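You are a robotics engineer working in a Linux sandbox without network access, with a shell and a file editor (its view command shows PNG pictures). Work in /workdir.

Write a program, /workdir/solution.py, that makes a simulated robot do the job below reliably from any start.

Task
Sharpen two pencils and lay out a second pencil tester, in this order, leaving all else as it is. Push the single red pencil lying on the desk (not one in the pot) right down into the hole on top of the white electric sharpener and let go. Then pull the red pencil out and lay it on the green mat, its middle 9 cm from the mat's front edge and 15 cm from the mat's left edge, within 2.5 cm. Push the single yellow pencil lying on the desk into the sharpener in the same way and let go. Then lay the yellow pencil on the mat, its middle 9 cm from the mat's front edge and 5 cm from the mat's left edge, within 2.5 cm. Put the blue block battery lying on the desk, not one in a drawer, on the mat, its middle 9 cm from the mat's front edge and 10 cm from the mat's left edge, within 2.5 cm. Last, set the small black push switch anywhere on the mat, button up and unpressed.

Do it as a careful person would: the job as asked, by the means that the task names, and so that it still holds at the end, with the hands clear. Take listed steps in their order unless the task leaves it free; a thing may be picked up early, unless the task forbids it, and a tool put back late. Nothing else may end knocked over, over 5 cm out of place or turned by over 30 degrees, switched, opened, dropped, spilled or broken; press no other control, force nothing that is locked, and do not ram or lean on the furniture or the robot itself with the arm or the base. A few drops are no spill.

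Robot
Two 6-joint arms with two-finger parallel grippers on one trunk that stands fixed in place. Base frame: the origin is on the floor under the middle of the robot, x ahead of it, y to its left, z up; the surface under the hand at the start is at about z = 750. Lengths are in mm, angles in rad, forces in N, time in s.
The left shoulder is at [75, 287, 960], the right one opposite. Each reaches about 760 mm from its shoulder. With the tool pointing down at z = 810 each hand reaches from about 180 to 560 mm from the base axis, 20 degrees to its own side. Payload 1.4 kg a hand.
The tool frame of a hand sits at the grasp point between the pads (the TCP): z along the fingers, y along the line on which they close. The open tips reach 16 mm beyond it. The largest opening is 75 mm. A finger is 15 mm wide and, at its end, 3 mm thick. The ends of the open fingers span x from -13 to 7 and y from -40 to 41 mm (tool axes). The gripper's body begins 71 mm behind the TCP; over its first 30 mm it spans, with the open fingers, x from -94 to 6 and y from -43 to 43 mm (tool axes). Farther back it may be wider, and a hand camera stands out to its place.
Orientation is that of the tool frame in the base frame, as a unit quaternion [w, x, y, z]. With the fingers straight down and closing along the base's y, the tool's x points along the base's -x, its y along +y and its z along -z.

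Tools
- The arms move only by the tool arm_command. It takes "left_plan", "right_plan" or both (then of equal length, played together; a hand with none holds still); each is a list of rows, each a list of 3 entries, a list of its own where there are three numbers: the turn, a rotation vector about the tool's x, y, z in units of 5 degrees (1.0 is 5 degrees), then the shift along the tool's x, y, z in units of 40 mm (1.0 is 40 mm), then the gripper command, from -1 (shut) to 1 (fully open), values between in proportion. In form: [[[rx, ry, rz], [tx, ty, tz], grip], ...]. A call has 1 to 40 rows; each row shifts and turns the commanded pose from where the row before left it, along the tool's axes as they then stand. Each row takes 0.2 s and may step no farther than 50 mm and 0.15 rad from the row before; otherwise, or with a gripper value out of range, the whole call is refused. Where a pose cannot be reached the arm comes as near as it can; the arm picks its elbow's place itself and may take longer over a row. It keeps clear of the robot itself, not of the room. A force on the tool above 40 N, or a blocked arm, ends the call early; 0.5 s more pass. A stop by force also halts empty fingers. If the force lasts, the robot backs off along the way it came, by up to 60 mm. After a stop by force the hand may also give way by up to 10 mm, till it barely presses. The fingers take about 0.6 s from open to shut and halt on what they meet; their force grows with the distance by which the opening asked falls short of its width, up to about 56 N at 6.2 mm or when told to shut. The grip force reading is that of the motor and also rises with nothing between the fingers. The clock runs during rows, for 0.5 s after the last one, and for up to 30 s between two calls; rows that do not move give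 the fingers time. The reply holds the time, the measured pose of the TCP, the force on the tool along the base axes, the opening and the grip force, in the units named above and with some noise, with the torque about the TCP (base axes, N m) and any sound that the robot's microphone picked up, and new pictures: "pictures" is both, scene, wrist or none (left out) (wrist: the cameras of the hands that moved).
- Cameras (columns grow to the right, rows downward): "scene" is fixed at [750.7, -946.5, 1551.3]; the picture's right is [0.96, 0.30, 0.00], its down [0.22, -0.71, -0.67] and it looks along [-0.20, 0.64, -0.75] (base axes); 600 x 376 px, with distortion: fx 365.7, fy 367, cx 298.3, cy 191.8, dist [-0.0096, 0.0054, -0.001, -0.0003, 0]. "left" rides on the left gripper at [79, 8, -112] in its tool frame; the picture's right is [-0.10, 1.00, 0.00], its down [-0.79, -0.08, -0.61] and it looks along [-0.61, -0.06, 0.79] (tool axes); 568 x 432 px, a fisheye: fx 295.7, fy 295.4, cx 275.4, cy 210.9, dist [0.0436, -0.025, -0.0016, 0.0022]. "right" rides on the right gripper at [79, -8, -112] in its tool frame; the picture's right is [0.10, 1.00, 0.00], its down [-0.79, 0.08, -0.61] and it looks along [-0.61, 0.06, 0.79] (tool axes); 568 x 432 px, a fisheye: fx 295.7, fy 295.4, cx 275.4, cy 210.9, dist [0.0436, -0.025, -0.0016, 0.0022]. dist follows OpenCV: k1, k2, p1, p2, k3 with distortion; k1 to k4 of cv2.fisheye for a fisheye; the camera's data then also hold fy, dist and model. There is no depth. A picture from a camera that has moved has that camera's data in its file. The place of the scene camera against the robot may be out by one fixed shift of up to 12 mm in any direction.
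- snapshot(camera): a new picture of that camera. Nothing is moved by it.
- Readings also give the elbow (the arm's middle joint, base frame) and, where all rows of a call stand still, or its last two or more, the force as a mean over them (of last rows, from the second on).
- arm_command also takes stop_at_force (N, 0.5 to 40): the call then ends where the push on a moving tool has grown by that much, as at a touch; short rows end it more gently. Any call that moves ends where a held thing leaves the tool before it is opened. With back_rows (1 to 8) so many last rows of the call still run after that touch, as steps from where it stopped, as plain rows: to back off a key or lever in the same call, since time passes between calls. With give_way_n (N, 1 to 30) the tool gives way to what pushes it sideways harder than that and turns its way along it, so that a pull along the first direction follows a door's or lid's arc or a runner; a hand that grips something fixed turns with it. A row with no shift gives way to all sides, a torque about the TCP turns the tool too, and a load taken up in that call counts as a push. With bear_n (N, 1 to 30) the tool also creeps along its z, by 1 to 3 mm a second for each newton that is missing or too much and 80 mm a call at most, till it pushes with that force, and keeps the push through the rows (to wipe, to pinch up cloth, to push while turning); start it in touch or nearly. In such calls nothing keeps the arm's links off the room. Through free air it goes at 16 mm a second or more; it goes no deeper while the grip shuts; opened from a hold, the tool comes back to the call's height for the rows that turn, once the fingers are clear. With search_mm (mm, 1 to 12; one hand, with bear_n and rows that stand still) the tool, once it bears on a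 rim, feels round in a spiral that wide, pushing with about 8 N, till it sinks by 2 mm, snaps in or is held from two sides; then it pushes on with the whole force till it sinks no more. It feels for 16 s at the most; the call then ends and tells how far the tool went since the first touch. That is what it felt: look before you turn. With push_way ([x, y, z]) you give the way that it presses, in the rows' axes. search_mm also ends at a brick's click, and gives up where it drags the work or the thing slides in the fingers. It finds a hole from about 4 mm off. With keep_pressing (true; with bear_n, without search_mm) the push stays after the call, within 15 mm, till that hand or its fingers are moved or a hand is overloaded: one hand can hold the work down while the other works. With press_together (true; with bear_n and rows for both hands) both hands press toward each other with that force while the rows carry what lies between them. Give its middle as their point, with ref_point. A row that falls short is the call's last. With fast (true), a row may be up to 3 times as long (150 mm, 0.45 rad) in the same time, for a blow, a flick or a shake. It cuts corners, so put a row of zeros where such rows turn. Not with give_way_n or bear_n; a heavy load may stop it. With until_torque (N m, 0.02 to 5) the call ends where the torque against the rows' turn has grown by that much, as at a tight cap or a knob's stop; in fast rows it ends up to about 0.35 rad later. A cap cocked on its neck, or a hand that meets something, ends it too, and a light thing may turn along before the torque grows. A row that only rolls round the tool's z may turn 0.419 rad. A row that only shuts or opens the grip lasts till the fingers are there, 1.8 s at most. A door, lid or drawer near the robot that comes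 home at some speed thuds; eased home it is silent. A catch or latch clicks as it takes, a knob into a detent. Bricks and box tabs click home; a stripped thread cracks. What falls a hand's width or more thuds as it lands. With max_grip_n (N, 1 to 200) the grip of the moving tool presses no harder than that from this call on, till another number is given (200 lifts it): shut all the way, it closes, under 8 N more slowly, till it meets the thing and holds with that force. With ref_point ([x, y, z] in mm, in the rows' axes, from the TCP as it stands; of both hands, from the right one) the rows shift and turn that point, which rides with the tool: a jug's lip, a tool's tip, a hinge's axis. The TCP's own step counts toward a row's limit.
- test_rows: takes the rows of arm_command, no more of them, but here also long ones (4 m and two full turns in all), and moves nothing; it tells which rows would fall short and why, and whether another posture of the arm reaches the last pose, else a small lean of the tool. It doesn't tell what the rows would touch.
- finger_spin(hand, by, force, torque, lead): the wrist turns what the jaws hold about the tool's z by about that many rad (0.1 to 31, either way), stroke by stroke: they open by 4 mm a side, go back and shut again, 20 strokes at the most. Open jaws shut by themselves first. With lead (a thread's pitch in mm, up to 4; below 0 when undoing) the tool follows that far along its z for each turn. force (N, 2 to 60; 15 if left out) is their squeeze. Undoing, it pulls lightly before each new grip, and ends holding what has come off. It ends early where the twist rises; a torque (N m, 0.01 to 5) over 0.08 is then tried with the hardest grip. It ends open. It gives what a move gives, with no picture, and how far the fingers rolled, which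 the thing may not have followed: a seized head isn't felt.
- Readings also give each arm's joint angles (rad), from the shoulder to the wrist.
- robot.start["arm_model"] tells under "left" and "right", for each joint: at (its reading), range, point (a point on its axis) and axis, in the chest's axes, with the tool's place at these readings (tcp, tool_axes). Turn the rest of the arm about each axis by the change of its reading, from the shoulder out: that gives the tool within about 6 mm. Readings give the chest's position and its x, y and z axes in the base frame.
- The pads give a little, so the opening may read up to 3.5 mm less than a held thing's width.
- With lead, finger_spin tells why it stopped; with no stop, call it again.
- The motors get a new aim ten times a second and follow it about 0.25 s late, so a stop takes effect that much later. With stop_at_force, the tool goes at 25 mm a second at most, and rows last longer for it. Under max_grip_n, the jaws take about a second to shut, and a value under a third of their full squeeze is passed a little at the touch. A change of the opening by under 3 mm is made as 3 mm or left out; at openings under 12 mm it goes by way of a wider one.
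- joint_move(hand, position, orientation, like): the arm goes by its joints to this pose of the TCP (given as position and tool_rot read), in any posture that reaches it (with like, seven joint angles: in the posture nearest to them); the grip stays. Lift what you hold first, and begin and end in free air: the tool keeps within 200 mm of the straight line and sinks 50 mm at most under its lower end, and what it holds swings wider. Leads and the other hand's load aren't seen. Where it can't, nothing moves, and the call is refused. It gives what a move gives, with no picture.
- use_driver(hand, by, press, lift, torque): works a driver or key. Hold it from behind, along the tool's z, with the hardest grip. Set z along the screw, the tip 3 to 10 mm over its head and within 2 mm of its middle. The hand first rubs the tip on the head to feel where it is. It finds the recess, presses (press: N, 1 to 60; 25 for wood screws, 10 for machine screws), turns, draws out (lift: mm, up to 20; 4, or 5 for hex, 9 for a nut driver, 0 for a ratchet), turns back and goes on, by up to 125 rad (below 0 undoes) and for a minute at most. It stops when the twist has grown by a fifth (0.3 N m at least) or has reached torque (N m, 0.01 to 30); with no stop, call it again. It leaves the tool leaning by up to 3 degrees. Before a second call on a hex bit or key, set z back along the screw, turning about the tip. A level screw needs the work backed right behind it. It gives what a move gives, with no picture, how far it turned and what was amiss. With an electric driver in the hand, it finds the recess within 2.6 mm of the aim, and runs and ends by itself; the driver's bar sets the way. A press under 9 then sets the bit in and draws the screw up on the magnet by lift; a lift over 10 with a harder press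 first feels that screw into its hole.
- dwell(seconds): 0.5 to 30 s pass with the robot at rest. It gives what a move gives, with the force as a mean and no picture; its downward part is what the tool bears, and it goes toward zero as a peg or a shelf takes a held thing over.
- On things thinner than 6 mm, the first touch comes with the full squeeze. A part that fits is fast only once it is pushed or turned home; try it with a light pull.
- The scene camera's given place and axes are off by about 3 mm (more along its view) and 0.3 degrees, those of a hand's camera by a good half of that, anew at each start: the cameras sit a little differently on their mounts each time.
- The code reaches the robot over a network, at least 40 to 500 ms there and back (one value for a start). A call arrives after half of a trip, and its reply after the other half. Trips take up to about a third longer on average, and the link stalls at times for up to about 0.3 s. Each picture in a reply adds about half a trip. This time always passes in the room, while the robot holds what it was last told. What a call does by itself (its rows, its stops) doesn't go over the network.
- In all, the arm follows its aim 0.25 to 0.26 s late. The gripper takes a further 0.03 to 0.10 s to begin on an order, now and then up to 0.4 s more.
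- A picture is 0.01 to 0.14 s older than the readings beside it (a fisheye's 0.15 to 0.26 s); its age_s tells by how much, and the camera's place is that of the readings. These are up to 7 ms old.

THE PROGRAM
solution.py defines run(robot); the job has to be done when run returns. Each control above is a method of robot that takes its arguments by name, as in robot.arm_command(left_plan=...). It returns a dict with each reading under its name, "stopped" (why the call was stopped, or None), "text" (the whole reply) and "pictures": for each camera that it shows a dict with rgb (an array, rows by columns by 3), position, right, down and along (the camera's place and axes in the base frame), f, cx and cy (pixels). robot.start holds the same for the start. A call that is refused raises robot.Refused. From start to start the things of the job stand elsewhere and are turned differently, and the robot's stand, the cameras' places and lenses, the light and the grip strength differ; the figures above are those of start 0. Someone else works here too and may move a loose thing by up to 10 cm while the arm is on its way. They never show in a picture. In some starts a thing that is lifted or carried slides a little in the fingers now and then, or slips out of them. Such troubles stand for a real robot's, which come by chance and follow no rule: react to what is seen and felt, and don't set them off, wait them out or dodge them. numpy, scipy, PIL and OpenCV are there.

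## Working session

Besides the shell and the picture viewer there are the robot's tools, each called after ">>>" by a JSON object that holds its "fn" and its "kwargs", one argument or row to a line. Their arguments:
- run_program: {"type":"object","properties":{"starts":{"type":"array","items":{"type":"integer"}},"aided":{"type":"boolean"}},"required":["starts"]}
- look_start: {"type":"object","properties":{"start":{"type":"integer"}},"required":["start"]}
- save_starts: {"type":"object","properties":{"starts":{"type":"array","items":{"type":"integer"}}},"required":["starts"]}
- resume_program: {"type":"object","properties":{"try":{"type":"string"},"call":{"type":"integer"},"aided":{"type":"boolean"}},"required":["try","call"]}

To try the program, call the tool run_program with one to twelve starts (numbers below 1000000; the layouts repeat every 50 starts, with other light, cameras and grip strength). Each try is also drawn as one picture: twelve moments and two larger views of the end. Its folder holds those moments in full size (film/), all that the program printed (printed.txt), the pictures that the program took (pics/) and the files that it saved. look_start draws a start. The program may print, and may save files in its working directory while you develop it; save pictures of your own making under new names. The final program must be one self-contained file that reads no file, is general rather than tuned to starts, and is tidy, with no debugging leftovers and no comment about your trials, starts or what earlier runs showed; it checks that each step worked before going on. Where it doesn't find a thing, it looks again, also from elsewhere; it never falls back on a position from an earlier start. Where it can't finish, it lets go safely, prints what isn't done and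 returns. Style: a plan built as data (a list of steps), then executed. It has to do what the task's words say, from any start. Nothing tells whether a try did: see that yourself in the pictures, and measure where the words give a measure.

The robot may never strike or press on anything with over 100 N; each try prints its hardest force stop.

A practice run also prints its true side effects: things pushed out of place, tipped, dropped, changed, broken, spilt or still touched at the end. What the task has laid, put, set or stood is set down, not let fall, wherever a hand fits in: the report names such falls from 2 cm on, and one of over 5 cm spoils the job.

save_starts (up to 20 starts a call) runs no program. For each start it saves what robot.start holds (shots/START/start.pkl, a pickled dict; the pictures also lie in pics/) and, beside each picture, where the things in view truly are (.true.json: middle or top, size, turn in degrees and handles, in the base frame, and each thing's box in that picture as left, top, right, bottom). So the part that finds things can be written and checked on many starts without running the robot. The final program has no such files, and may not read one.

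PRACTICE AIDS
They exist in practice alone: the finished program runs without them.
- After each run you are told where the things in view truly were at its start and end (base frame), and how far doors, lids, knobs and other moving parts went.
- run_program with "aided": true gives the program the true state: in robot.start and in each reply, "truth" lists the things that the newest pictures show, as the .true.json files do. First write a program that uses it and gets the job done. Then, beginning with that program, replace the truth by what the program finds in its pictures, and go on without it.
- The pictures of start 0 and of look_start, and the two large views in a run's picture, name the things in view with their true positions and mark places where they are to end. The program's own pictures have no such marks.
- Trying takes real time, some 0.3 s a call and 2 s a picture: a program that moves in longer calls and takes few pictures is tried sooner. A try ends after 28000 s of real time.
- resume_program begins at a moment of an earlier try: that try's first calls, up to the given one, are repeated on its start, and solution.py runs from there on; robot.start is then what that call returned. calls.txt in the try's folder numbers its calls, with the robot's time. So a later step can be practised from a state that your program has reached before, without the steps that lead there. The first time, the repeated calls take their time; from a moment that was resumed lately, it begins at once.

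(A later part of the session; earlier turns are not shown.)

```bash
cd /workdir && ls && wc -l src/*.py && cat src/a_base.py src/b_view.py
```

```text
dev
pics
runs
shots
solution.py
src
start0
  101 src/a_base.py
  183 src/b_view.py
   31 src/c0_mat.py
  135 src/c1_find.py
  213 src/d_arm.py
  116 src/e_room.py
  110 src/f_grip.py
  515 src/g_job.py
 1404 total
import itertools
from typing import NamedTuple

import cv2
import numpy as np
from scipy import ndimage
from scipy.optimize import least_squares
from scipy.spatial.transform import Rotation

DESK_Z, MAT_Z = 750.0, 753.0
MAT_DEPTH, MAT_WIDTH, MAT_GRID, MAT_BORDER = 450.0, 600.0, 50.0, 10.0
HOLE_Z, HOLE_DEPTH = 847.0, 37.0
WOOD_TINT = np.array([0.18, 0.0, -0.32])
UP = np.array([0.0, 0.0, 1.0])


class Trouble(Exception):
    """A step did not work out."""


# ---------------------------------------------------------------- geometry

def unit(v):
    return v / (np.linalg.norm(v, axis=-1, keepdims=True) + 1e-12)


def turn(vector):
    return cv2.Rodrigues(np.asarray(vector, float))[0]


def turn_of(matrix):
    return Rotation.from_matrix(matrix).as_rotvec()


def level(angle):
    """The level unit vector with this bearing."""
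    return np.array([np.cos(angle), np.sin(angle), 0.0])


def bearing(v):
    return np.arctan2(v[1], v[0])


def wrap(angle):
    return (angle + np.pi) % (2 * np.pi) - np.pi


def pose(rotation, position):
    frame = np.eye(4)
    frame[:3, :3], frame[:3, 3] = rotation, position
    return frame


def apply(frame, points):
    return np.asarray(points, float) @ frame[:3, :3].T + frame[:3, 3]


def undo(frame, points):
    return (np.asarray(points, float) - frame[:3, 3]) @ frame[:3, :3]


def shifted(frame, by):
    return pose(frame[:3, :3], frame[:3, 3] + by)


def raised(frame, by):
    return shifted(frame, by * UP)


def turned(frame, vector):
    """A frame turned about its own axes."""
    return frame @ pose(turn(vector), 0)


def pose_with(rotation, tool_point, place):
    """The tool pose of this rotation that brings a point of the tool to a place."""
    return pose(rotation, place - rotation @ tool_point)


def frame_along(axis, toward, origin):
    """A frame with its x along an axis and its z as nearly as possible toward a direction."""
    x = unit(axis)
    z = unit(toward - (toward @ x) * x)
    return pose(np.c_[x, np.cross(z, x), z], origin)


def between(a, b, part):
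    return pose(a[:3, :3] @ turn(part * turn_of(a[:3, :3].T @ b[:3, :3])),
                a[:3, 3] + part * (b[:3, 3] - a[:3, 3]))


def difference(a, b):
    """Shift and turn from pose a to pose b, in base axes."""
    return b[:3, 3] - a[:3, 3], turn_of(b[:3, :3] @ a[:3, :3].T)


def box_distance(points, low, high):
    out = np.maximum(np.subtract(low, points), np.subtract(points, high))
    return np.linalg.norm(np.maximum(out, 0), axis=-1) + np.minimum(out.max(-1), 0)


# ---------------------------------------------------------------- pictures

def sample(image, pixels):
    return ndimage.map_coordinates(image, [pixels[..., 1], pixels[..., 0]], order=1, mode="nearest")


def hsv_of(rgb):
    """Hue in degrees, saturation and value from 0 to 1."""
    return cv2.split(cv2.cvtColor(rgb.astype(np.float32) / 255, cv2.COLOR_RGB2HSV))


class View:
    """A picture with its lens and the best known pose of its camera."""

    def __init__(self, picture):
        self.rgb = np.ascontiguousarray(picture["rgb"])
        self.fisheye = picture.get("model") == "fisheye"
        self.focal = np.array([picture["f"], picture.get("fy", picture["f"])])
        self.centre = np.array([picture["cx"], picture["cy"]])
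        self.dist = np.array(picture.get("dist", np.zeros(5)), float)
        u, _, vt = np.linalg.svd(np.array([picture["right"], picture["down"], picture["along"]]).T)
        self.pose = pose(u @ vt, picture["position"])
        hue, sat, val = hsv_of(self.rgb)
        wood = self.rgb[(hue > 12) & (hue < 55) & (sat > 0.15) & (val > 0.25)]
        self.cast = np.log(np.median(wood, axis=0) + 8) - WOOD_TINT if len(wood) > 2000 else np.full(3, 4.7)

    def _stretch(self, square):
        """The lens's radial factor at a squared angle (fisheye) or squared tangent."""
        terms = self.dist[::-1] if self.fisheye else self.dist[[4, 1, 0]]
        return np.polyval([*terms, 1.0], square)

    def own_rays(self, pixels):
        flat = (np.asarray(pixels, float) - self.centre) / self.focal
        seen = np.linalg.norm(flat, axis=-1, keepdims=True) + 1e-9
        true = seen
        for _ in range(5):
            true = seen / self._stretch(true ** 2)
        angle = true if self.fisheye else np.arctan(true)
        return np.concatenate([flat / seen * np.sin(angle), np.cos(angle)], axis=-1)

    def rays(self, pixels):
        return self.own_rays(pixels) @ self.pose[:3, :3].T

    def on_level(self, pixels, z):
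        rays = self.rays(pixels)
        return self.pose[:3, 3] + rays * (self.pose[2, 3] - z) / np.maximum(-rays[..., 2:], 0.02)

    def project(self, points):
        own = undo(self.pose, points)
        side = np.linalg.norm(own[..., :2], axis=-1, keepdims=True) + 1e-9
        angle = np.minimum(np.arctan2(side, own[..., 2:]), 1.4 if self.fisheye else 1.1)
        true = angle if self.fisheye else np.tan(angle)
        return own[..., :2] / side * true * self._stretch(true ** 2) * self.focal + self.centre

    def colours(self, points):
        """The picture's colours at a grid of points, black outside it."""
        pixels = self.project(points).astype(np.float32)
        return cv2.remap(self.rgb, pixels, None, cv2.INTER_LINEAR).astype(np.float32)

    def log_colours(self, points):
        """The same as logarithms, balanced so that the desk's wood has its usual tint."""
        return np.log(self.colours(points) + 8) - self.cast


# ---------------------------------------------------------------- the mat

def mat_marks(view):
    """Pixels and normals of the mat's outline against the wood, and of its yellow grid lines."""
    hue, sat, val = hsv_of(cv2.GaussianBlur(view.rgb, (0, 0), 0.8))
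    green = ((hue > 95) & (hue < 185) & (sat > 0.45) & (val > 0.14)).astype(np.uint8)
    green = cv2.morphologyEx(green, cv2.MORPH_CLOSE, np.ones((3, 3), np.uint8))
    green = cv2.morphologyEx(green, cv2.MORPH_OPEN, np.ones((5, 5), np.uint8))
    outlines = [c[:, 0] for c in cv2.findContours(green, cv2.RETR_EXTERNAL, cv2.CHAIN_APPROX_NONE)[0]
                if cv2.contourArea(c) > 300]
    if not outlines:
        return None
    r, g, b = cv2.split(view.rgb.astype(np.float32))

    edge = np.vstack(outlines)[::2].astype(float)
    slope = np.gradient(cv2.GaussianBlur(green.astype(np.float32), (0, 0), 2.5))
    outward = -unit(np.stack([sample(slope[1], edge), sample(slope[0], edge)], axis=1))
    wood = ((hue > 12) & (hue < 55) & (sat > 0.15) & (val > 0.17)).astype(np.float32)
    keep = np.all([sample(wood, edge + k * outward) > 0.9 for k in (4, 6, 8)], axis=0)
    keep &= np.all((edge > 4) & (edge < np.array(green.shape[::-1]) - 5), axis=1)
    edge, outward = edge[keep], outward[keep]
    across = edge[:, None] + outward[:, None] * np.arange(-4, 4.1, 0.5)[:, None]
    profile = sample(cv2.GaussianBlur(g - r, (0, 0), 0.6), across)
    inside = (profile - profile[:, -1:]) / (profile[:, :3].mean(1, keepdims=True) - profile[:, -1:] + 1e-6)
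    edge += outward * (np.clip(inside, 0, 1).sum(1, keepdims=True) / 2 - 4.25)

    yellow = (r - b) / (cv2.GaussianBlur(g, (0, 0), 3) + 10)
    dx, dy, xx, yy, xy = (ndimage.gaussian_filter(yellow, 1.3, order=order)
                          for order in ((0, 1), (1, 0), (0, 2), (2, 0), (1, 1)))
    ridge = np.hypot((xx - yy) / 2, xy) - (xx + yy) / 2
    angle = np.arctan2(*(cv2.GaussianBlur(m * ridge, (0, 0), 2.5) for m in (-2 * xy, yy - xx))) / 2
    offset = (dx * np.cos(angle) + dy * np.sin(angle)) / (ridge + 1e-9)
    inner = cv2.erode(green, np.ones((9, 9), np.uint8)) > 0
    rows, cols = np.nonzero(inner & (abs(offset) < 0.55) & (ridge > 0.008))
    best = np.argsort(-ridge[rows, cols])[:3000]
    rows, cols = rows[best], cols[best]
    normal = np.stack([np.cos(angle[rows, cols]), np.sin(angle[rows, cols])], axis=1)
    return edge, outward, np.stack([cols, rows], axis=1) + normal * offset[rows, cols, None], normal


class LineMarks:
    """Bits of straight lines on the mat, as rays and planes of sight in the camera's axes."""

    def __init__(self, view, pixels, normals):
        self.rays = view.own_rays(pixels)
        self.planes = unit(np.cross(self.rays, view.own_rays(pixels + normals @ [[0, 1], [-1, 0]])))
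        self.focal, self.index = view.focal[0], np.arange(len(pixels))
        self.axis = self.line = self.used = None

    def match(self, camera, nearest_line, reach, skew):
        """Pair each mark with the nearest line of the mat, for a camera pose in the mat's frame."""
        planes, rays = self.planes @ camera[:3, :3].T, self.rays @ camera[:3, :3].T
        self.axis = (abs(planes[:, 0]) < abs(planes[:, 1])).astype(int)
        at = camera[self.axis, 3] + rays[self.index, self.axis] * camera[2, 3] / np.maximum(-rays[:, 2], 0.05)
        self.line = nearest_line(at, self.axis)
        self.used = (abs(at - self.line) < reach) & (abs(planes[self.index, 1 - self.axis]) < skew)

    def skews(self, camera):
        return (self.planes @ camera[:3, :3].T)[self.index, 1 - self.axis][self.used]

    def gaps(self, camera):
        rays, away = self.rays @ camera[:3, :3].T, self.line - camera[self.axis, 3]
        gap = (rays[self.index, self.axis] * camera[2, 3] + rays[:, 2] * away) / np.hypot(camera[2, 3], away)
        return self.focal * gap[self.used]

    def support(self, camera, pixels):
        """How many marks fit lines of the one and of the other direction."""
        return np.bincount(self.axis[self.used][abs(self.gaps(camera)) < pixels], minlength=2)


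def nearest_edge(at, axis):
    span = np.array([MAT_DEPTH, -MAT_WIDTH])[axis]
    return np.where(at / span > 0.5, span, 0.0)


def nearest_grid_line(at, axis):
    first = np.array([MAT_BORDER, -MAT_BORDER])[axis]
    return first + MAT_GRID * np.round((at - first) / MAT_GRID)


def damped(residuals, scale):
    return 0.5 * np.sign(residuals) * np.sqrt(np.log1p((residuals / scale) ** 2))


def fit_to_mat(view, mat, rough):
    """The camera's pose as the mat's outline and grid give it, or None where too little of them shows.

    The mat's frame has its origin at the front left corner, x toward the back and y to the left.
    A rough first guess needs two edges in view, since the grid alone repeats.
    """
    marks = mat_marks(view)
    if marks is None or len(marks[2]) < 200:
        return None
    edges, grid = LineMarks(view, *marks[:2]), LineMarks(view, *marks[2:])
    guess, spread = np.linalg.inv(mat) @ view.pose, np.repeat([14, 0.07] if rough else [4, 0.02], 3)

    def camera(x):
        return pose(turn(x[3:]) @ guess[:3, :3], guess[:3, 3] + x[:3])

    def misfit(x, scale, by_direction):
        at = camera(x)
        lines = damped(grid.skews(at), 0.05) if by_direction else damped(grid.gaps(at), scale)
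        return np.r_[damped(edges.gaps(at), scale), lines, x / spread]

    x = np.zeros(6)
    stages = [(8, True, 70), (3, True, 20), (3, False, 20), (1.5, False, 20), (0.7, False, 10)]
    for scale, by_direction, reach in stages if rough else stages[1:]:
        edges.match(camera(x), nearest_edge, reach, 0.25)
        grid.match(camera(x), nearest_grid_line, MAT_GRID, 0.25 if by_direction else 0.12)
        fit = least_squares(misfit, x, x_scale=spread, max_nfev=15, args=(scale, by_direction))
        x = fit.x
    doubt = np.sqrt(np.diag(np.linalg.inv(fit.jac.T @ fit.jac)))
    lines = grid.support(camera(x), 1.0)
    sound = lines.min() > 60 and lines.sum() > 0.55 * grid.used.sum() and np.all(abs(x) < 3.5 * spread)
    if not sound or (rough and edges.support(camera(x), 1.5).min() < 12):
        return None
    return mat @ camera(x), doubt
```

```bash
cd /workdir && cat src/d_arm.py src/e_room.py
```

```text
# ---------------------------------------------------------------- the arms

FINGERTIP = np.array([0.0, 0.0, 16.0])
FULL_OPENING = 75.0
DOWN = turn([0, np.pi, 0])
FRICTION_LAG = np.radians([0.22, 0.45, 0.35, 0.3, 0.3, 0.15])

# How far the real arm may differ from its readings: joint zeros, base shift and turn,
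# tool shift and turn, link lengths, and the sag of the three pitch joints.
ERROR_SPREAD = np.r_[[0.06] * 6, [14.0, 14.0, 7.0], [0.015] * 3, [1.2] * 3, [0.004] * 3, [1.5] * 3, [0.01] * 3]


class Arm:
    """One arm: its kinematics, what pictures have taught about its errors, and its moves."""

    def __init__(self, robot, side, readings):
        self.robot, self.side, self.readings = robot, side, readings
        model, real = robot.start["arm_model"][side], [0, 1, 3, 4, 5, 6]
        chest = np.array(robot.start["chest position"])
        points, q = np.array(model["point"])[real] + chest, np.array(model["at"])[real]
        self.range, self.sign = np.array(model["range"])[real], model["axis"][0][2]
        self.base = np.r_[points[0, :2], points[1, 2]]
        heading = turn(UP * self.sign * q[0])
        flat = (points - self.base) @ heading
        hand = np.array([np.sin(q[1:4].sum()), 0, np.cos(q[1:4].sum())])
        upper, fore = flat[2] - flat[1], flat[3] - flat[2]
        self.shoulder, self.bend = flat[1, 0], q[1] + q[2] - np.arctan2(fore[0], fore[2])
        self.links = np.array([np.linalg.norm(upper), np.linalg.norm(fore), (flat[4] - flat[3]) @ hand])
        wrist = self.base + heading @ (flat[3] + self.links[2] * hand)
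        self.tool = np.array(model["tool_axes"]) @ (model["tcp"] + chest - wrist)

        self.home = self.inverse(pose(DOWN, [250, np.sign(self.base[1]) * 340, 1010]))
        self.mount = np.linalg.inv(self.read_pose()) @ View(robot.start["pictures"][side]).pose
        self.errors, self.sightings = np.zeros(len(ERROR_SPREAD)), []
        self.aim, self.opening, self.load = self.joints(), self.width(), ()

    # -- readings

    def read_pose(self):
        w, x, y, z = self.readings[self.side + "_tool_rot"]
        return pose(Rotation.from_quat([x, y, z, w]).as_matrix(), self.readings[self.side + "_position"])

    def joints(self):
        q = self.inverse(self.read_pose())
        read = np.array(self.readings[self.side + "_joint angles"])[[0, 1, 3, 4, 5, 6]]
        return read if q is None or abs(q - read).max() > 0.01 else q

    def width(self):
        return self.readings[self.side + "_gripper_width"]

    # -- kinematics

    def chain(self, q, stretch=0.0):
        """Shoulder, elbow, wrist pitch and wrist centre, and the tool's pose."""
        pitch = np.array([q[1], q[1] + q[2] - self.bend, q[1] + q[2] + q[3]])
        out = level(self.sign * q[0])
        links = (self.links + stretch)[:, None] * (np.outer(np.sin(pitch), out) + np.outer(np.cos(pitch), UP))
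        points = self.base + np.cumsum([self.shoulder * out, *links], axis=0)
        rotation = (turn(UP * self.sign * q[0]) @ turn([0, pitch[2], 0])
                    @ turn([self.sign * (q[4] - np.pi / 2), 0, 0]) @ turn(UP * self.sign * q[5]))
        return points, pose(rotation, points[3] + rotation @ self.tool)

    def inverse(self, tool):
        wrist = apply(tool, -self.tool) - self.base
        heading = bearing(wrist)
        m = turn(-UP * heading) @ tool[:3, :3]
        pitch = np.arctan2(m[0, 2], m[2, 2])
        upper, fore, hand = self.links
        out = np.hypot(*wrist[:2]) - self.shoulder - hand * np.sin(pitch)
        up = wrist[2] - hand * np.cos(pitch)
        cosine = (out ** 2 + up ** 2 - upper ** 2 - fore ** 2) / (2 * upper * fore)
        if abs(cosine) > 1:
            return None
        elbow = np.arccos(cosine)
        lift = np.arctan2(out, up) - np.arctan2(fore * np.sin(elbow), upper + fore * cosine)
        return np.array([self.sign * heading, lift, elbow + self.bend, wrap(pitch - lift - elbow - self.bend),
                         np.pi / 2 - self.sign * np.arcsin(np.clip(m[1, 2], -1, 1)),
                         self.sign * np.arctan2(m[1, 0], m[1, 1])])

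    def slack(self, q):
        """The angle left to the nearest joint limit or to a straight elbow."""
        if q is None:
            return -1.0
        return min((q - self.range[:, 0]).min(), (self.range[:, 1] - q).min(), q[2] - self.bend - 0.25)

    def true_pose(self, q=None, errors=None):
        q, e = self.joints() if q is None else q, self.errors if errors is None else errors
        reach = np.sin([q[1], q[1] + q[2] - self.bend, q[1] + q[2] + q[3]])
        load = np.array([[0.5, 0.35, 0.15], [0, 0.7, 0.3], [0, 0, 1]]) @ reach
        tool = self.chain(q + e[:6] + np.r_[0, e[21:] * load, 0, 0], e[18:21])[1]
        base = pose_with(turn(e[9:12]), self.base, self.base + e[6:9])
        return base @ tool @ pose(turn(e[15:18]), e[12:15])

    def rough_joints(self, tool):
        q = self.inverse(shifted(tool, -self.errors[6:9]))
        return None if q is None else q - self.errors[:6]

    def joints_for(self, tool):
        """The joint readings at which the tool truly has this pose, or None."""
        q = self.rough_joints(tool)
        q = self.joints() if q is None else q
        for _ in range(5):
            shift, twist = difference(self.true_pose(q), tool)
            if np.linalg.norm(shift) + 300 * np.linalg.norm(twist) < 0.15:
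                break
            nominal = self.chain(q)[1]
            q = self.inverse(pose(turn(twist) @ nominal[:3, :3], nominal[:3, 3] + shift))
            if q is None:
                return None
        return q

    def learn(self, camera, doubt):
        """Fit the arm's errors to all camera poses that the mat has given."""
        now = self.joints()
        self.sightings = [old for old in self.sightings if abs(old[0] - now).max() > 0.12][-20:]
        self.sightings.append((now, camera, np.hypot(doubt, np.repeat([0.7, 0.002], 3))))

        def misfit(errors):
            gaps = [np.concatenate(difference(self.true_pose(q, errors) @ self.mount, seen)) / sigma
                    for q, seen, sigma in self.sightings]
            return np.r_[np.ravel(gaps), errors / ERROR_SPREAD]

        self.errors = least_squares(misfit, self.errors, x_scale=ERROR_SPREAD, loss="soft_l1", f_scale=2.0,
                                    max_nfev=8).x

    # -- moves

    def play(self, aims, step=30.0, rest=1):
        """Send the aim through these joint vectors."""
        poses = [self.chain(self.aim)[1]]
        for a, b in zip([self.aim, *aims], aims):
            for count in range(1, 200):
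                part = [self.chain(q)[1] for q in np.linspace(a, b, count + 1)]
                gaps = [difference(*pair) for pair in zip(part, part[1:])]
                if all(np.linalg.norm(s) <= step and np.linalg.norm(t) <= 0.12 for s, t in gaps):
                    break
            poses += part[1:]
        poses += poses[-1:] * rest
        grip = float(np.clip(2 * self.opening / FULL_OPENING - 1, -1, 1))
        rows = [[(turn_of(a[:3, :3].T @ b[:3, :3]) / np.radians(5)).tolist(),
                 (undo(a, b[:3, 3]) / 40).tolist(), grip] for a, b in zip(poses, poses[1:])]
        for first in range(0, len(rows), 40):
            reply = self.robot.arm_command(**{self.side + "_plan": rows[first:first + 40]})
            self.readings.update(reply)
            if reply["stopped"] or "out of reach" in reply["text"]:
                print([l for l in reply["text"].split("\n") if not l.startswith(("left_", "right_", "chest"))], [k for k in reply if not k.startswith(("left_", "right_", "chest"))])  # DEV
                self.retake_aim()
                raise Trouble(f"the {self.side} arm was stopped: {reply['stopped'] or 'out of reach'}")
        self.aim = np.array(aims[-1]) if aims else self.aim

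    def retake_aim(self):
        """After a stop the commanded pose is unknown: set it to the pose that the arm is in."""
        self.aim = self.joints()
        try:
            self.readings.update(self.robot.joint_move(
                hand=self.side, position=list(self.readings[self.side + "_position"]),
                orientation=list(self.readings[self.side + "_tool_rot"]),
                like=list(self.readings[self.side + "_joint angles"])))
            print("retaken", np.degrees(self.joints() - self.aim).round(2))  # DEV
        except self.robot.Refused as refusal:
            print("The aim was not set anew:", refusal)

    def set_opening(self, opening):
        self.opening = opening
        self.play([], rest=2)

    def relax(self):
        """Stop pressing on whatever the tool touches."""
        self.play([self.joints()], rest=0)

    def follow(self, path, step=30.0):
        """Move the joints along a path, leading each by what its friction holds back."""
        now = self.joints()
        lead, aims = self.aim - now, []
        for a, b in zip([now, *path], path):
            way = np.sign(b - a)
            ahead = way * np.clip(way * lead, FRICTION_LAG, 4 * FRICTION_LAG)
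            lead = np.where(abs(b - a) > 0.0012, ahead, 0.8 * lead)
            aims.append(np.clip(b + lead, self.range[:, 0] + 0.01, self.range[:, 1] - 0.01))
        self.play(aims, step)

    def glide(self, goal, step=20.0):
        """Move the tool in a straight line."""
        start = self.true_pose()
        shift, twist = difference(start, goal)
        count = int(max(np.linalg.norm(shift) / step, np.linalg.norm(twist) / 0.1)) + 1
        path = [self.joints_for(between(start, goal, (k + 1) / count)) for k in range(count)]
        if any(self.slack(q) < 0 for q in path):
            raise Trouble("a pose is out of reach")
        self.follow(path, step + 10)

    def settle(self, goal, point=FINGERTIP, within=(1.0, 1.0, 1.5), tries=6):
        """Correct the pose until a point of the tool is as near to its place as asked, axis by axis."""
        for _ in range(tries):
            now = self.true_pose()
            miss = apply(goal, point) - apply(now, point)
            if np.all(abs(miss) < within) and np.linalg.norm(difference(now, goal)[1]) < 0.02:
                return
            self.glide(goal)

    def press_down(self, goal, overshoots=(3, 6, 9)):
        """Go gently down to a pose and on until the tool sinks no more; gives its height over the pose."""
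        height = np.inf
        for beyond in overshoots:
            self.glide(raised(goal, -beyond), step=5)
            before, height = height, self.true_pose()[2, 3] - goal[2, 3]
            print("      press", beyond, difference(goal, self.true_pose())[0].round(1), self.readings[self.side + "_wrist_force"])  # DEV
            if before - height < 1.2:
                break
        self.relax()
        return height


# ---------------------------------------------------------------- room to move

# Balls (x, y, z, radius) that cover a finger, y counted from its pad, and the rest of the hand.
FINGER_BALLS = np.array([[0, 2, 9, 7], [-8, 6, -16, 17], [-20, 8, -48, 27]], float)
HAND_BALLS = np.array([[-70, 22, -78, 26], [-70, -22, -78, 26], [-18, 22, -86, 26], [-18, -22, -86, 26],
                       [-44, 0, -125, 42], [40, 0, -120, 12], [84, 0, -119, 24]], float)
BEAM = ([-80, -425, 798], [162, 425, 854])
MAST_PLACE, MAST_RADIUS = np.array([-45.0, 0.0]), 45.0
# In the mat's frame: the back of the desk with cabinet and lamp, and the glassware on the left.
KEEP_OUT = [([235, -2000, -100], [2000, 2000, 2000]), ([-120, 465, -100], [2000, 2000, 200])]
SAFE_SLACK = 0.1


def arm_balls(arm, q, opening, load, errors):
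    """Balls over the hand, its load and the wrist, and balls over the two long links."""
    shoulder, elbow, pitch, wrist = arm.chain(q + errors[:6])[0] + errors[6:9]
    tool = arm.true_pose(q, errors)
    finger = FINGER_BALLS + [0, opening / 2, 0, 0]
    hand = np.vstack([finger, finger * [1, -1, 1, 1], HAND_BALLS, *load])
    outward = unit(np.cross(wrist - pitch, level(arm.sign * q[0] + np.pi / 2)))
    joints = [[*wrist, 45], [*(wrist + 55 * outward), 40], [*pitch, 48]]
    links = [[*(a + part * (b - a)), 48] for a, b in ((shoulder, elbow), (elbow, pitch))
             for part in (0, 0.25, 0.5, 0.75)]
    return np.vstack([np.c_[apply(tool, hand[:, :3]), hand[:, 3]], joints]), np.array(links)


def ball_gap(a, b):
    return (np.linalg.norm(a[:, None, :3] - b[None, :, :3], axis=2) - a[:, None, 3] - b[None, :, 3]).min()


def sight_gap(eye, target, balls):
    """How far the balls stay from a line of sight."""
    return ball_gap(np.c_[np.linspace(eye, target + 30 * unit(eye - target), 14), np.zeros(14)], balls)


class Room:
    """What an arm has to keep clear of, and ways round it."""

    def __init__(self, mat, arms):
        self.mat, self.arms, self.places = mat, arms, {}
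        self.hole = self.standing = None
        self.dice = np.random.default_rng(0)

    def other(self, arm):
        return next(a for a in self.arms if a is not arm)

    def ground(self, point):
        """The height of the mat or desk under a point."""
        x, y, _ = undo(self.mat, point)
        return MAT_Z if 0 < x < MAT_DEPTH and -MAT_WIDTH < y < 0 else DESK_Z

    def balls_of(self, arm):
        """Balls over an arm and what it holds, and over a pencil that stands in the sharpener."""
        balls = [*arm_balls(arm, arm.joints(), arm.opening, arm.load, arm.errors)]
        if self.standing:
            balls.append(np.c_[self.hole + np.outer(np.arange(10, 120, 20), UP), np.zeros(6)])
        return np.vstack(balls)

    def clearance(self, arm, q, opening, load=(), others=None, floor=None):
        """The least gap between the arm and anything else; with no floor, fingers may come down to the desk."""
        hand, links = arm_balls(arm, q, opening, load, arm.errors)
        at, radius = hand[:, :3], hand[:, 3]
        gaps = [box_distance(undo(self.mat, at), *box) for box in KEEP_OUT]
        # The robot guards its body by its readings, so the hand has to clear it by those as well.
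        for own in (at - arm.errors[6:9], arm_balls(arm, q, opening, load, 0 * arm.errors)[0][:, :3]):
            gaps += [box_distance(own, *BEAM), np.linalg.norm(own[:, :2] - MAST_PLACE, axis=1) - MAST_RADIUS]
        if self.hole is None:
            gaps.append(at[:, 2] - HOLE_Z)
        else:
            out = np.linalg.norm(at[:, :2] - self.hole[:2], axis=1)
            gaps += [box_distance(np.c_[out, at[:, 2]], [-99, 0], [58, HOLE_Z - 40]),
                     box_distance(np.c_[out, at[:, 2]], [-99, 0], [20, HOLE_Z - 16]) - 16]
        low = at[:, 2] - radius - floor if floor else (at[:, 2] - radius - MAT_Z - 20)[2 * len(FINGER_BALLS):]
        least = min((np.min(gaps, axis=0) - radius).min(), low.min(), ball_gap(hand[:13], links[:4]))
        return least if others is None else min(least, ball_gap(np.vstack([hand, links]), others) - 15)

    def way(self, arm, goal):
        """Joint vectors that lead to the goal through free air, or None."""
        others, start = self.balls_of(self.other(arm)), arm.joints()

        def gap(q):
            return self.clearance(arm, q, arm.opening, arm.load, others, MAT_Z + 35)

        def free(a, b):
            needed = min(15, gap(start) - 1, gap(goal) - 1)
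            steps = np.linspace(a, b, int(abs(b - a).max() / 0.08) + 3)[1:]
            return all(gap(q) > needed for q in self.dice.permutation(steps))

        if free(start, goal):
            return [goal]
        for spread in np.linspace(0.1, 0.8, 250):
            via = (start + goal) / 2 + spread * self.dice.normal(size=6)
            if arm.slack(via) > SAFE_SLACK and gap(via) > 15 and free(start, via) and free(via, goal):
                return [via, goal]
        return None

    def viewpoints(self, arm, target, distance, elevation):
        """Bearings and postures from which the hand's camera sees the target above its fingers, the best first."""
        found, now, others = [], arm.joints(), self.balls_of(self.other(arm))
        for side, up, far, roll in itertools.product(
                np.radians(np.arange(0, 360, 15)), np.radians(elevation + np.array([-12, 0, 15])),
                distance * np.array([1, 1.25, 1.55, 1.9]), np.radians(np.arange(0, 360, 45))):
            back = np.cos(up) * level(side) + np.sin(up) * UP
            under = unit(np.cross(back, np.cross(level(side), UP)))
            rotation = np.c_[under, np.cross(-back, under), -back] @ turn(UP * roll) @ turn([0, 0.3, 0])
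            eye = target + far * back
            q = arm.rough_joints(pose_with(rotation, arm.mount[:3, 3], eye))
            if arm.slack(q) > 2 * SAFE_SLACK:
                cost = 2 * far / distance + abs(up - np.radians(elevation)) + 0.15 * abs(q - now).max()
                found.append((cost + 0.5 * max(0, 0.5 - arm.slack(q)), side, eye, q))
        for _, side, eye, q in sorted(found, key=lambda entry: entry[0]):
            if (sight_gap(eye, target, others) > 8
                    and self.clearance(arm, q, FULL_OPENING, (), others, MAT_Z + 50) > 15):
                yield side, q
```

```bash
cd /workdir && cat src/f_grip.py
```

```text
# ---------------------------------------------------------------- choosing a grip

LIFT, BACK_OFF, PLAY = 75.0, 35.0, 14.0


class Grip(NamedTuple):
    """An arm's hold on a thing (the tool's pose in the thing's frame), and the frame that it is taken from."""
    thing: Thing
    arm: Arm
    hold: np.ndarray
    source: np.ndarray


def upright(place):
    return place[2, 0] < -0.7


def backed(tool, by):
    return shifted(tool, -by * tool[:3, 2])


def postures(place, hold):
    """The tool's pose at a place, and the poses by which it comes and goes."""
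    tool = place @ hold
    if upright(place):
        return [tool, raised(tool, LIFT), backed(tool, BACK_OFF), raised(tool, LIFT / 2)]
    return [backed(tool, part * LIFT) for part in (0, 1, 1 / 3, 2 / 3)]


def holds(thing, depth):
    """Ways to hold a thing across its width with the fingertips so far past its middle, and their costs."""
    alongs = [(0.02 * abs(80 - far), thing.length / 2 - far) for far in (80, 68, 95, 112)] if thing.pencil else [(0, 0)]
    for (cost, along), flip, tilt in itertools.product(alongs, (0, np.pi), np.radians(np.arange(-32, 33, 8))):
        rotation = turn([0, -tilt, 0]) @ turn(UP * flip) @ DOWN
        yield cost + 2 * abs(tilt), pose_with(rotation, FINGERTIP, np.array([along, 0, -depth]))


def leaning(frame, cost=0.0):
    """A lying thing's frame, and the same rolled a little, with their costs."""
    return [(cost + 7 * abs(lean), turned(frame, [lean, 0, 0])) for lean in (0, 0.12, -0.12, 0.24, -0.24)]


def all_round(frame):
    """A pencil's frame in every roll about its axis."""
    return [(0.0, turned(frame, [roll, 0, 0])) for roll in np.radians(np.arange(0, 360, 10))]


def crowding(room, thing, place, hold):
    """The cost of a thing and the open fingers round it coming near the other things that lie about."""
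    half = (thing.width + PLAY) / 2
    fingers = [[x, way * (half + thick), z] for way in (1, -1) for x in (-8, 0, 8)
               for thick, z in ((0, 16), (3, 16), (5, 8), (8, -2))]
    points = np.vstack([apply(place @ hold, fingers), apply(place, np.linspace(-thing.tip, thing.tip, 20))])
    gap = np.inf
    for other, frame in room.places.items():
        if other not in (thing, HOLE):
            corner = np.array([other.length, other.width, other.height]) / 2
            gap = min(gap, box_distance(undo(frame, points), -corner, corner).min())
    return 0.8 * max(0, 4 - gap)


def within_reach(arm, hold, places):
    """The places that an arm can reach with this hold, the easiest first."""
    found = []
    for cost, place in places:
        if arm.slack(arm.rough_joints(place @ hold)) > SAFE_SLACK:
            slack = min(arm.slack(arm.rough_joints(tool)) for tool in postures(place, hold)[:3])
            if slack > SAFE_SLACK:
                found.append((cost + 4 * max(0, 0.5 - slack), place))
    return sorted(found, key=lambda entry: entry[0])


def best_place(room, thing, arm, hold, places):
    """Of places within reach, the cost and frame of the best one at which the hand has room."""
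    best = np.inf, None
    for cost, place in places:
        if cost >= best[0]:
            break
        cost += crowding(room, thing, place, hold)
        joints = [arm.joints_for(tool) for tool in postures(place, hold)] if cost < best[0] else [None]
        if min(map(arm.slack, joints)) > SAFE_SLACK / 2:
            gap = min(room.clearance(arm, q, thing.width + PLAY) for q in joints)
            cost += 0.15 * max(0, 18 - gap)
            if gap > 3 and cost < best[0]:
                best = cost, place
    return best


def choose_grip(room, thing, source, targets, failed=()):
    """The easiest grip that takes a thing from where it is to one of the targets, or None."""
    sources, depth = (all_round(source), 6.0) if upright(source) else (leaning(source), thing.height / 2)
    options = []
    for arm, (cost, hold) in itertools.product(room.arms, holds(thing, depth)):
        cost += sum(0.7 for old in failed if old.arm is arm and np.allclose(old.hold, hold))
        starts = within_reach(arm, hold, sources)
        ends = starts and within_reach(arm, hold, targets)
        if ends:
            options.append((cost + starts[0][0] + ends[0][0], cost, arm, hold, starts, ends))
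    least, grip = np.inf, None
    for bound, cost, arm, hold, starts, ends in sorted(options, key=lambda entry: entry[0]):
        if bound >= least:
            break
        start_cost, start = best_place(room, thing, arm, hold, starts)
        cost += start_cost + best_place(room, thing, arm, hold, ends)[0]
        if cost < least:
            least, grip = cost, Grip(thing, arm, hold, start)
    if grip: print("    grip", thing.name, grip.arm.side, "cost", round(least, 2), "z", grip.hold[:3, 2].round(2), "x", grip.hold[0, 0].round(1), "along", apply(grip.hold, FINGERTIP)[0].round(), np.degrees(grip.arm.joints_for(grip.source @ grip.hold)).round())  # DEV
    return grip
```

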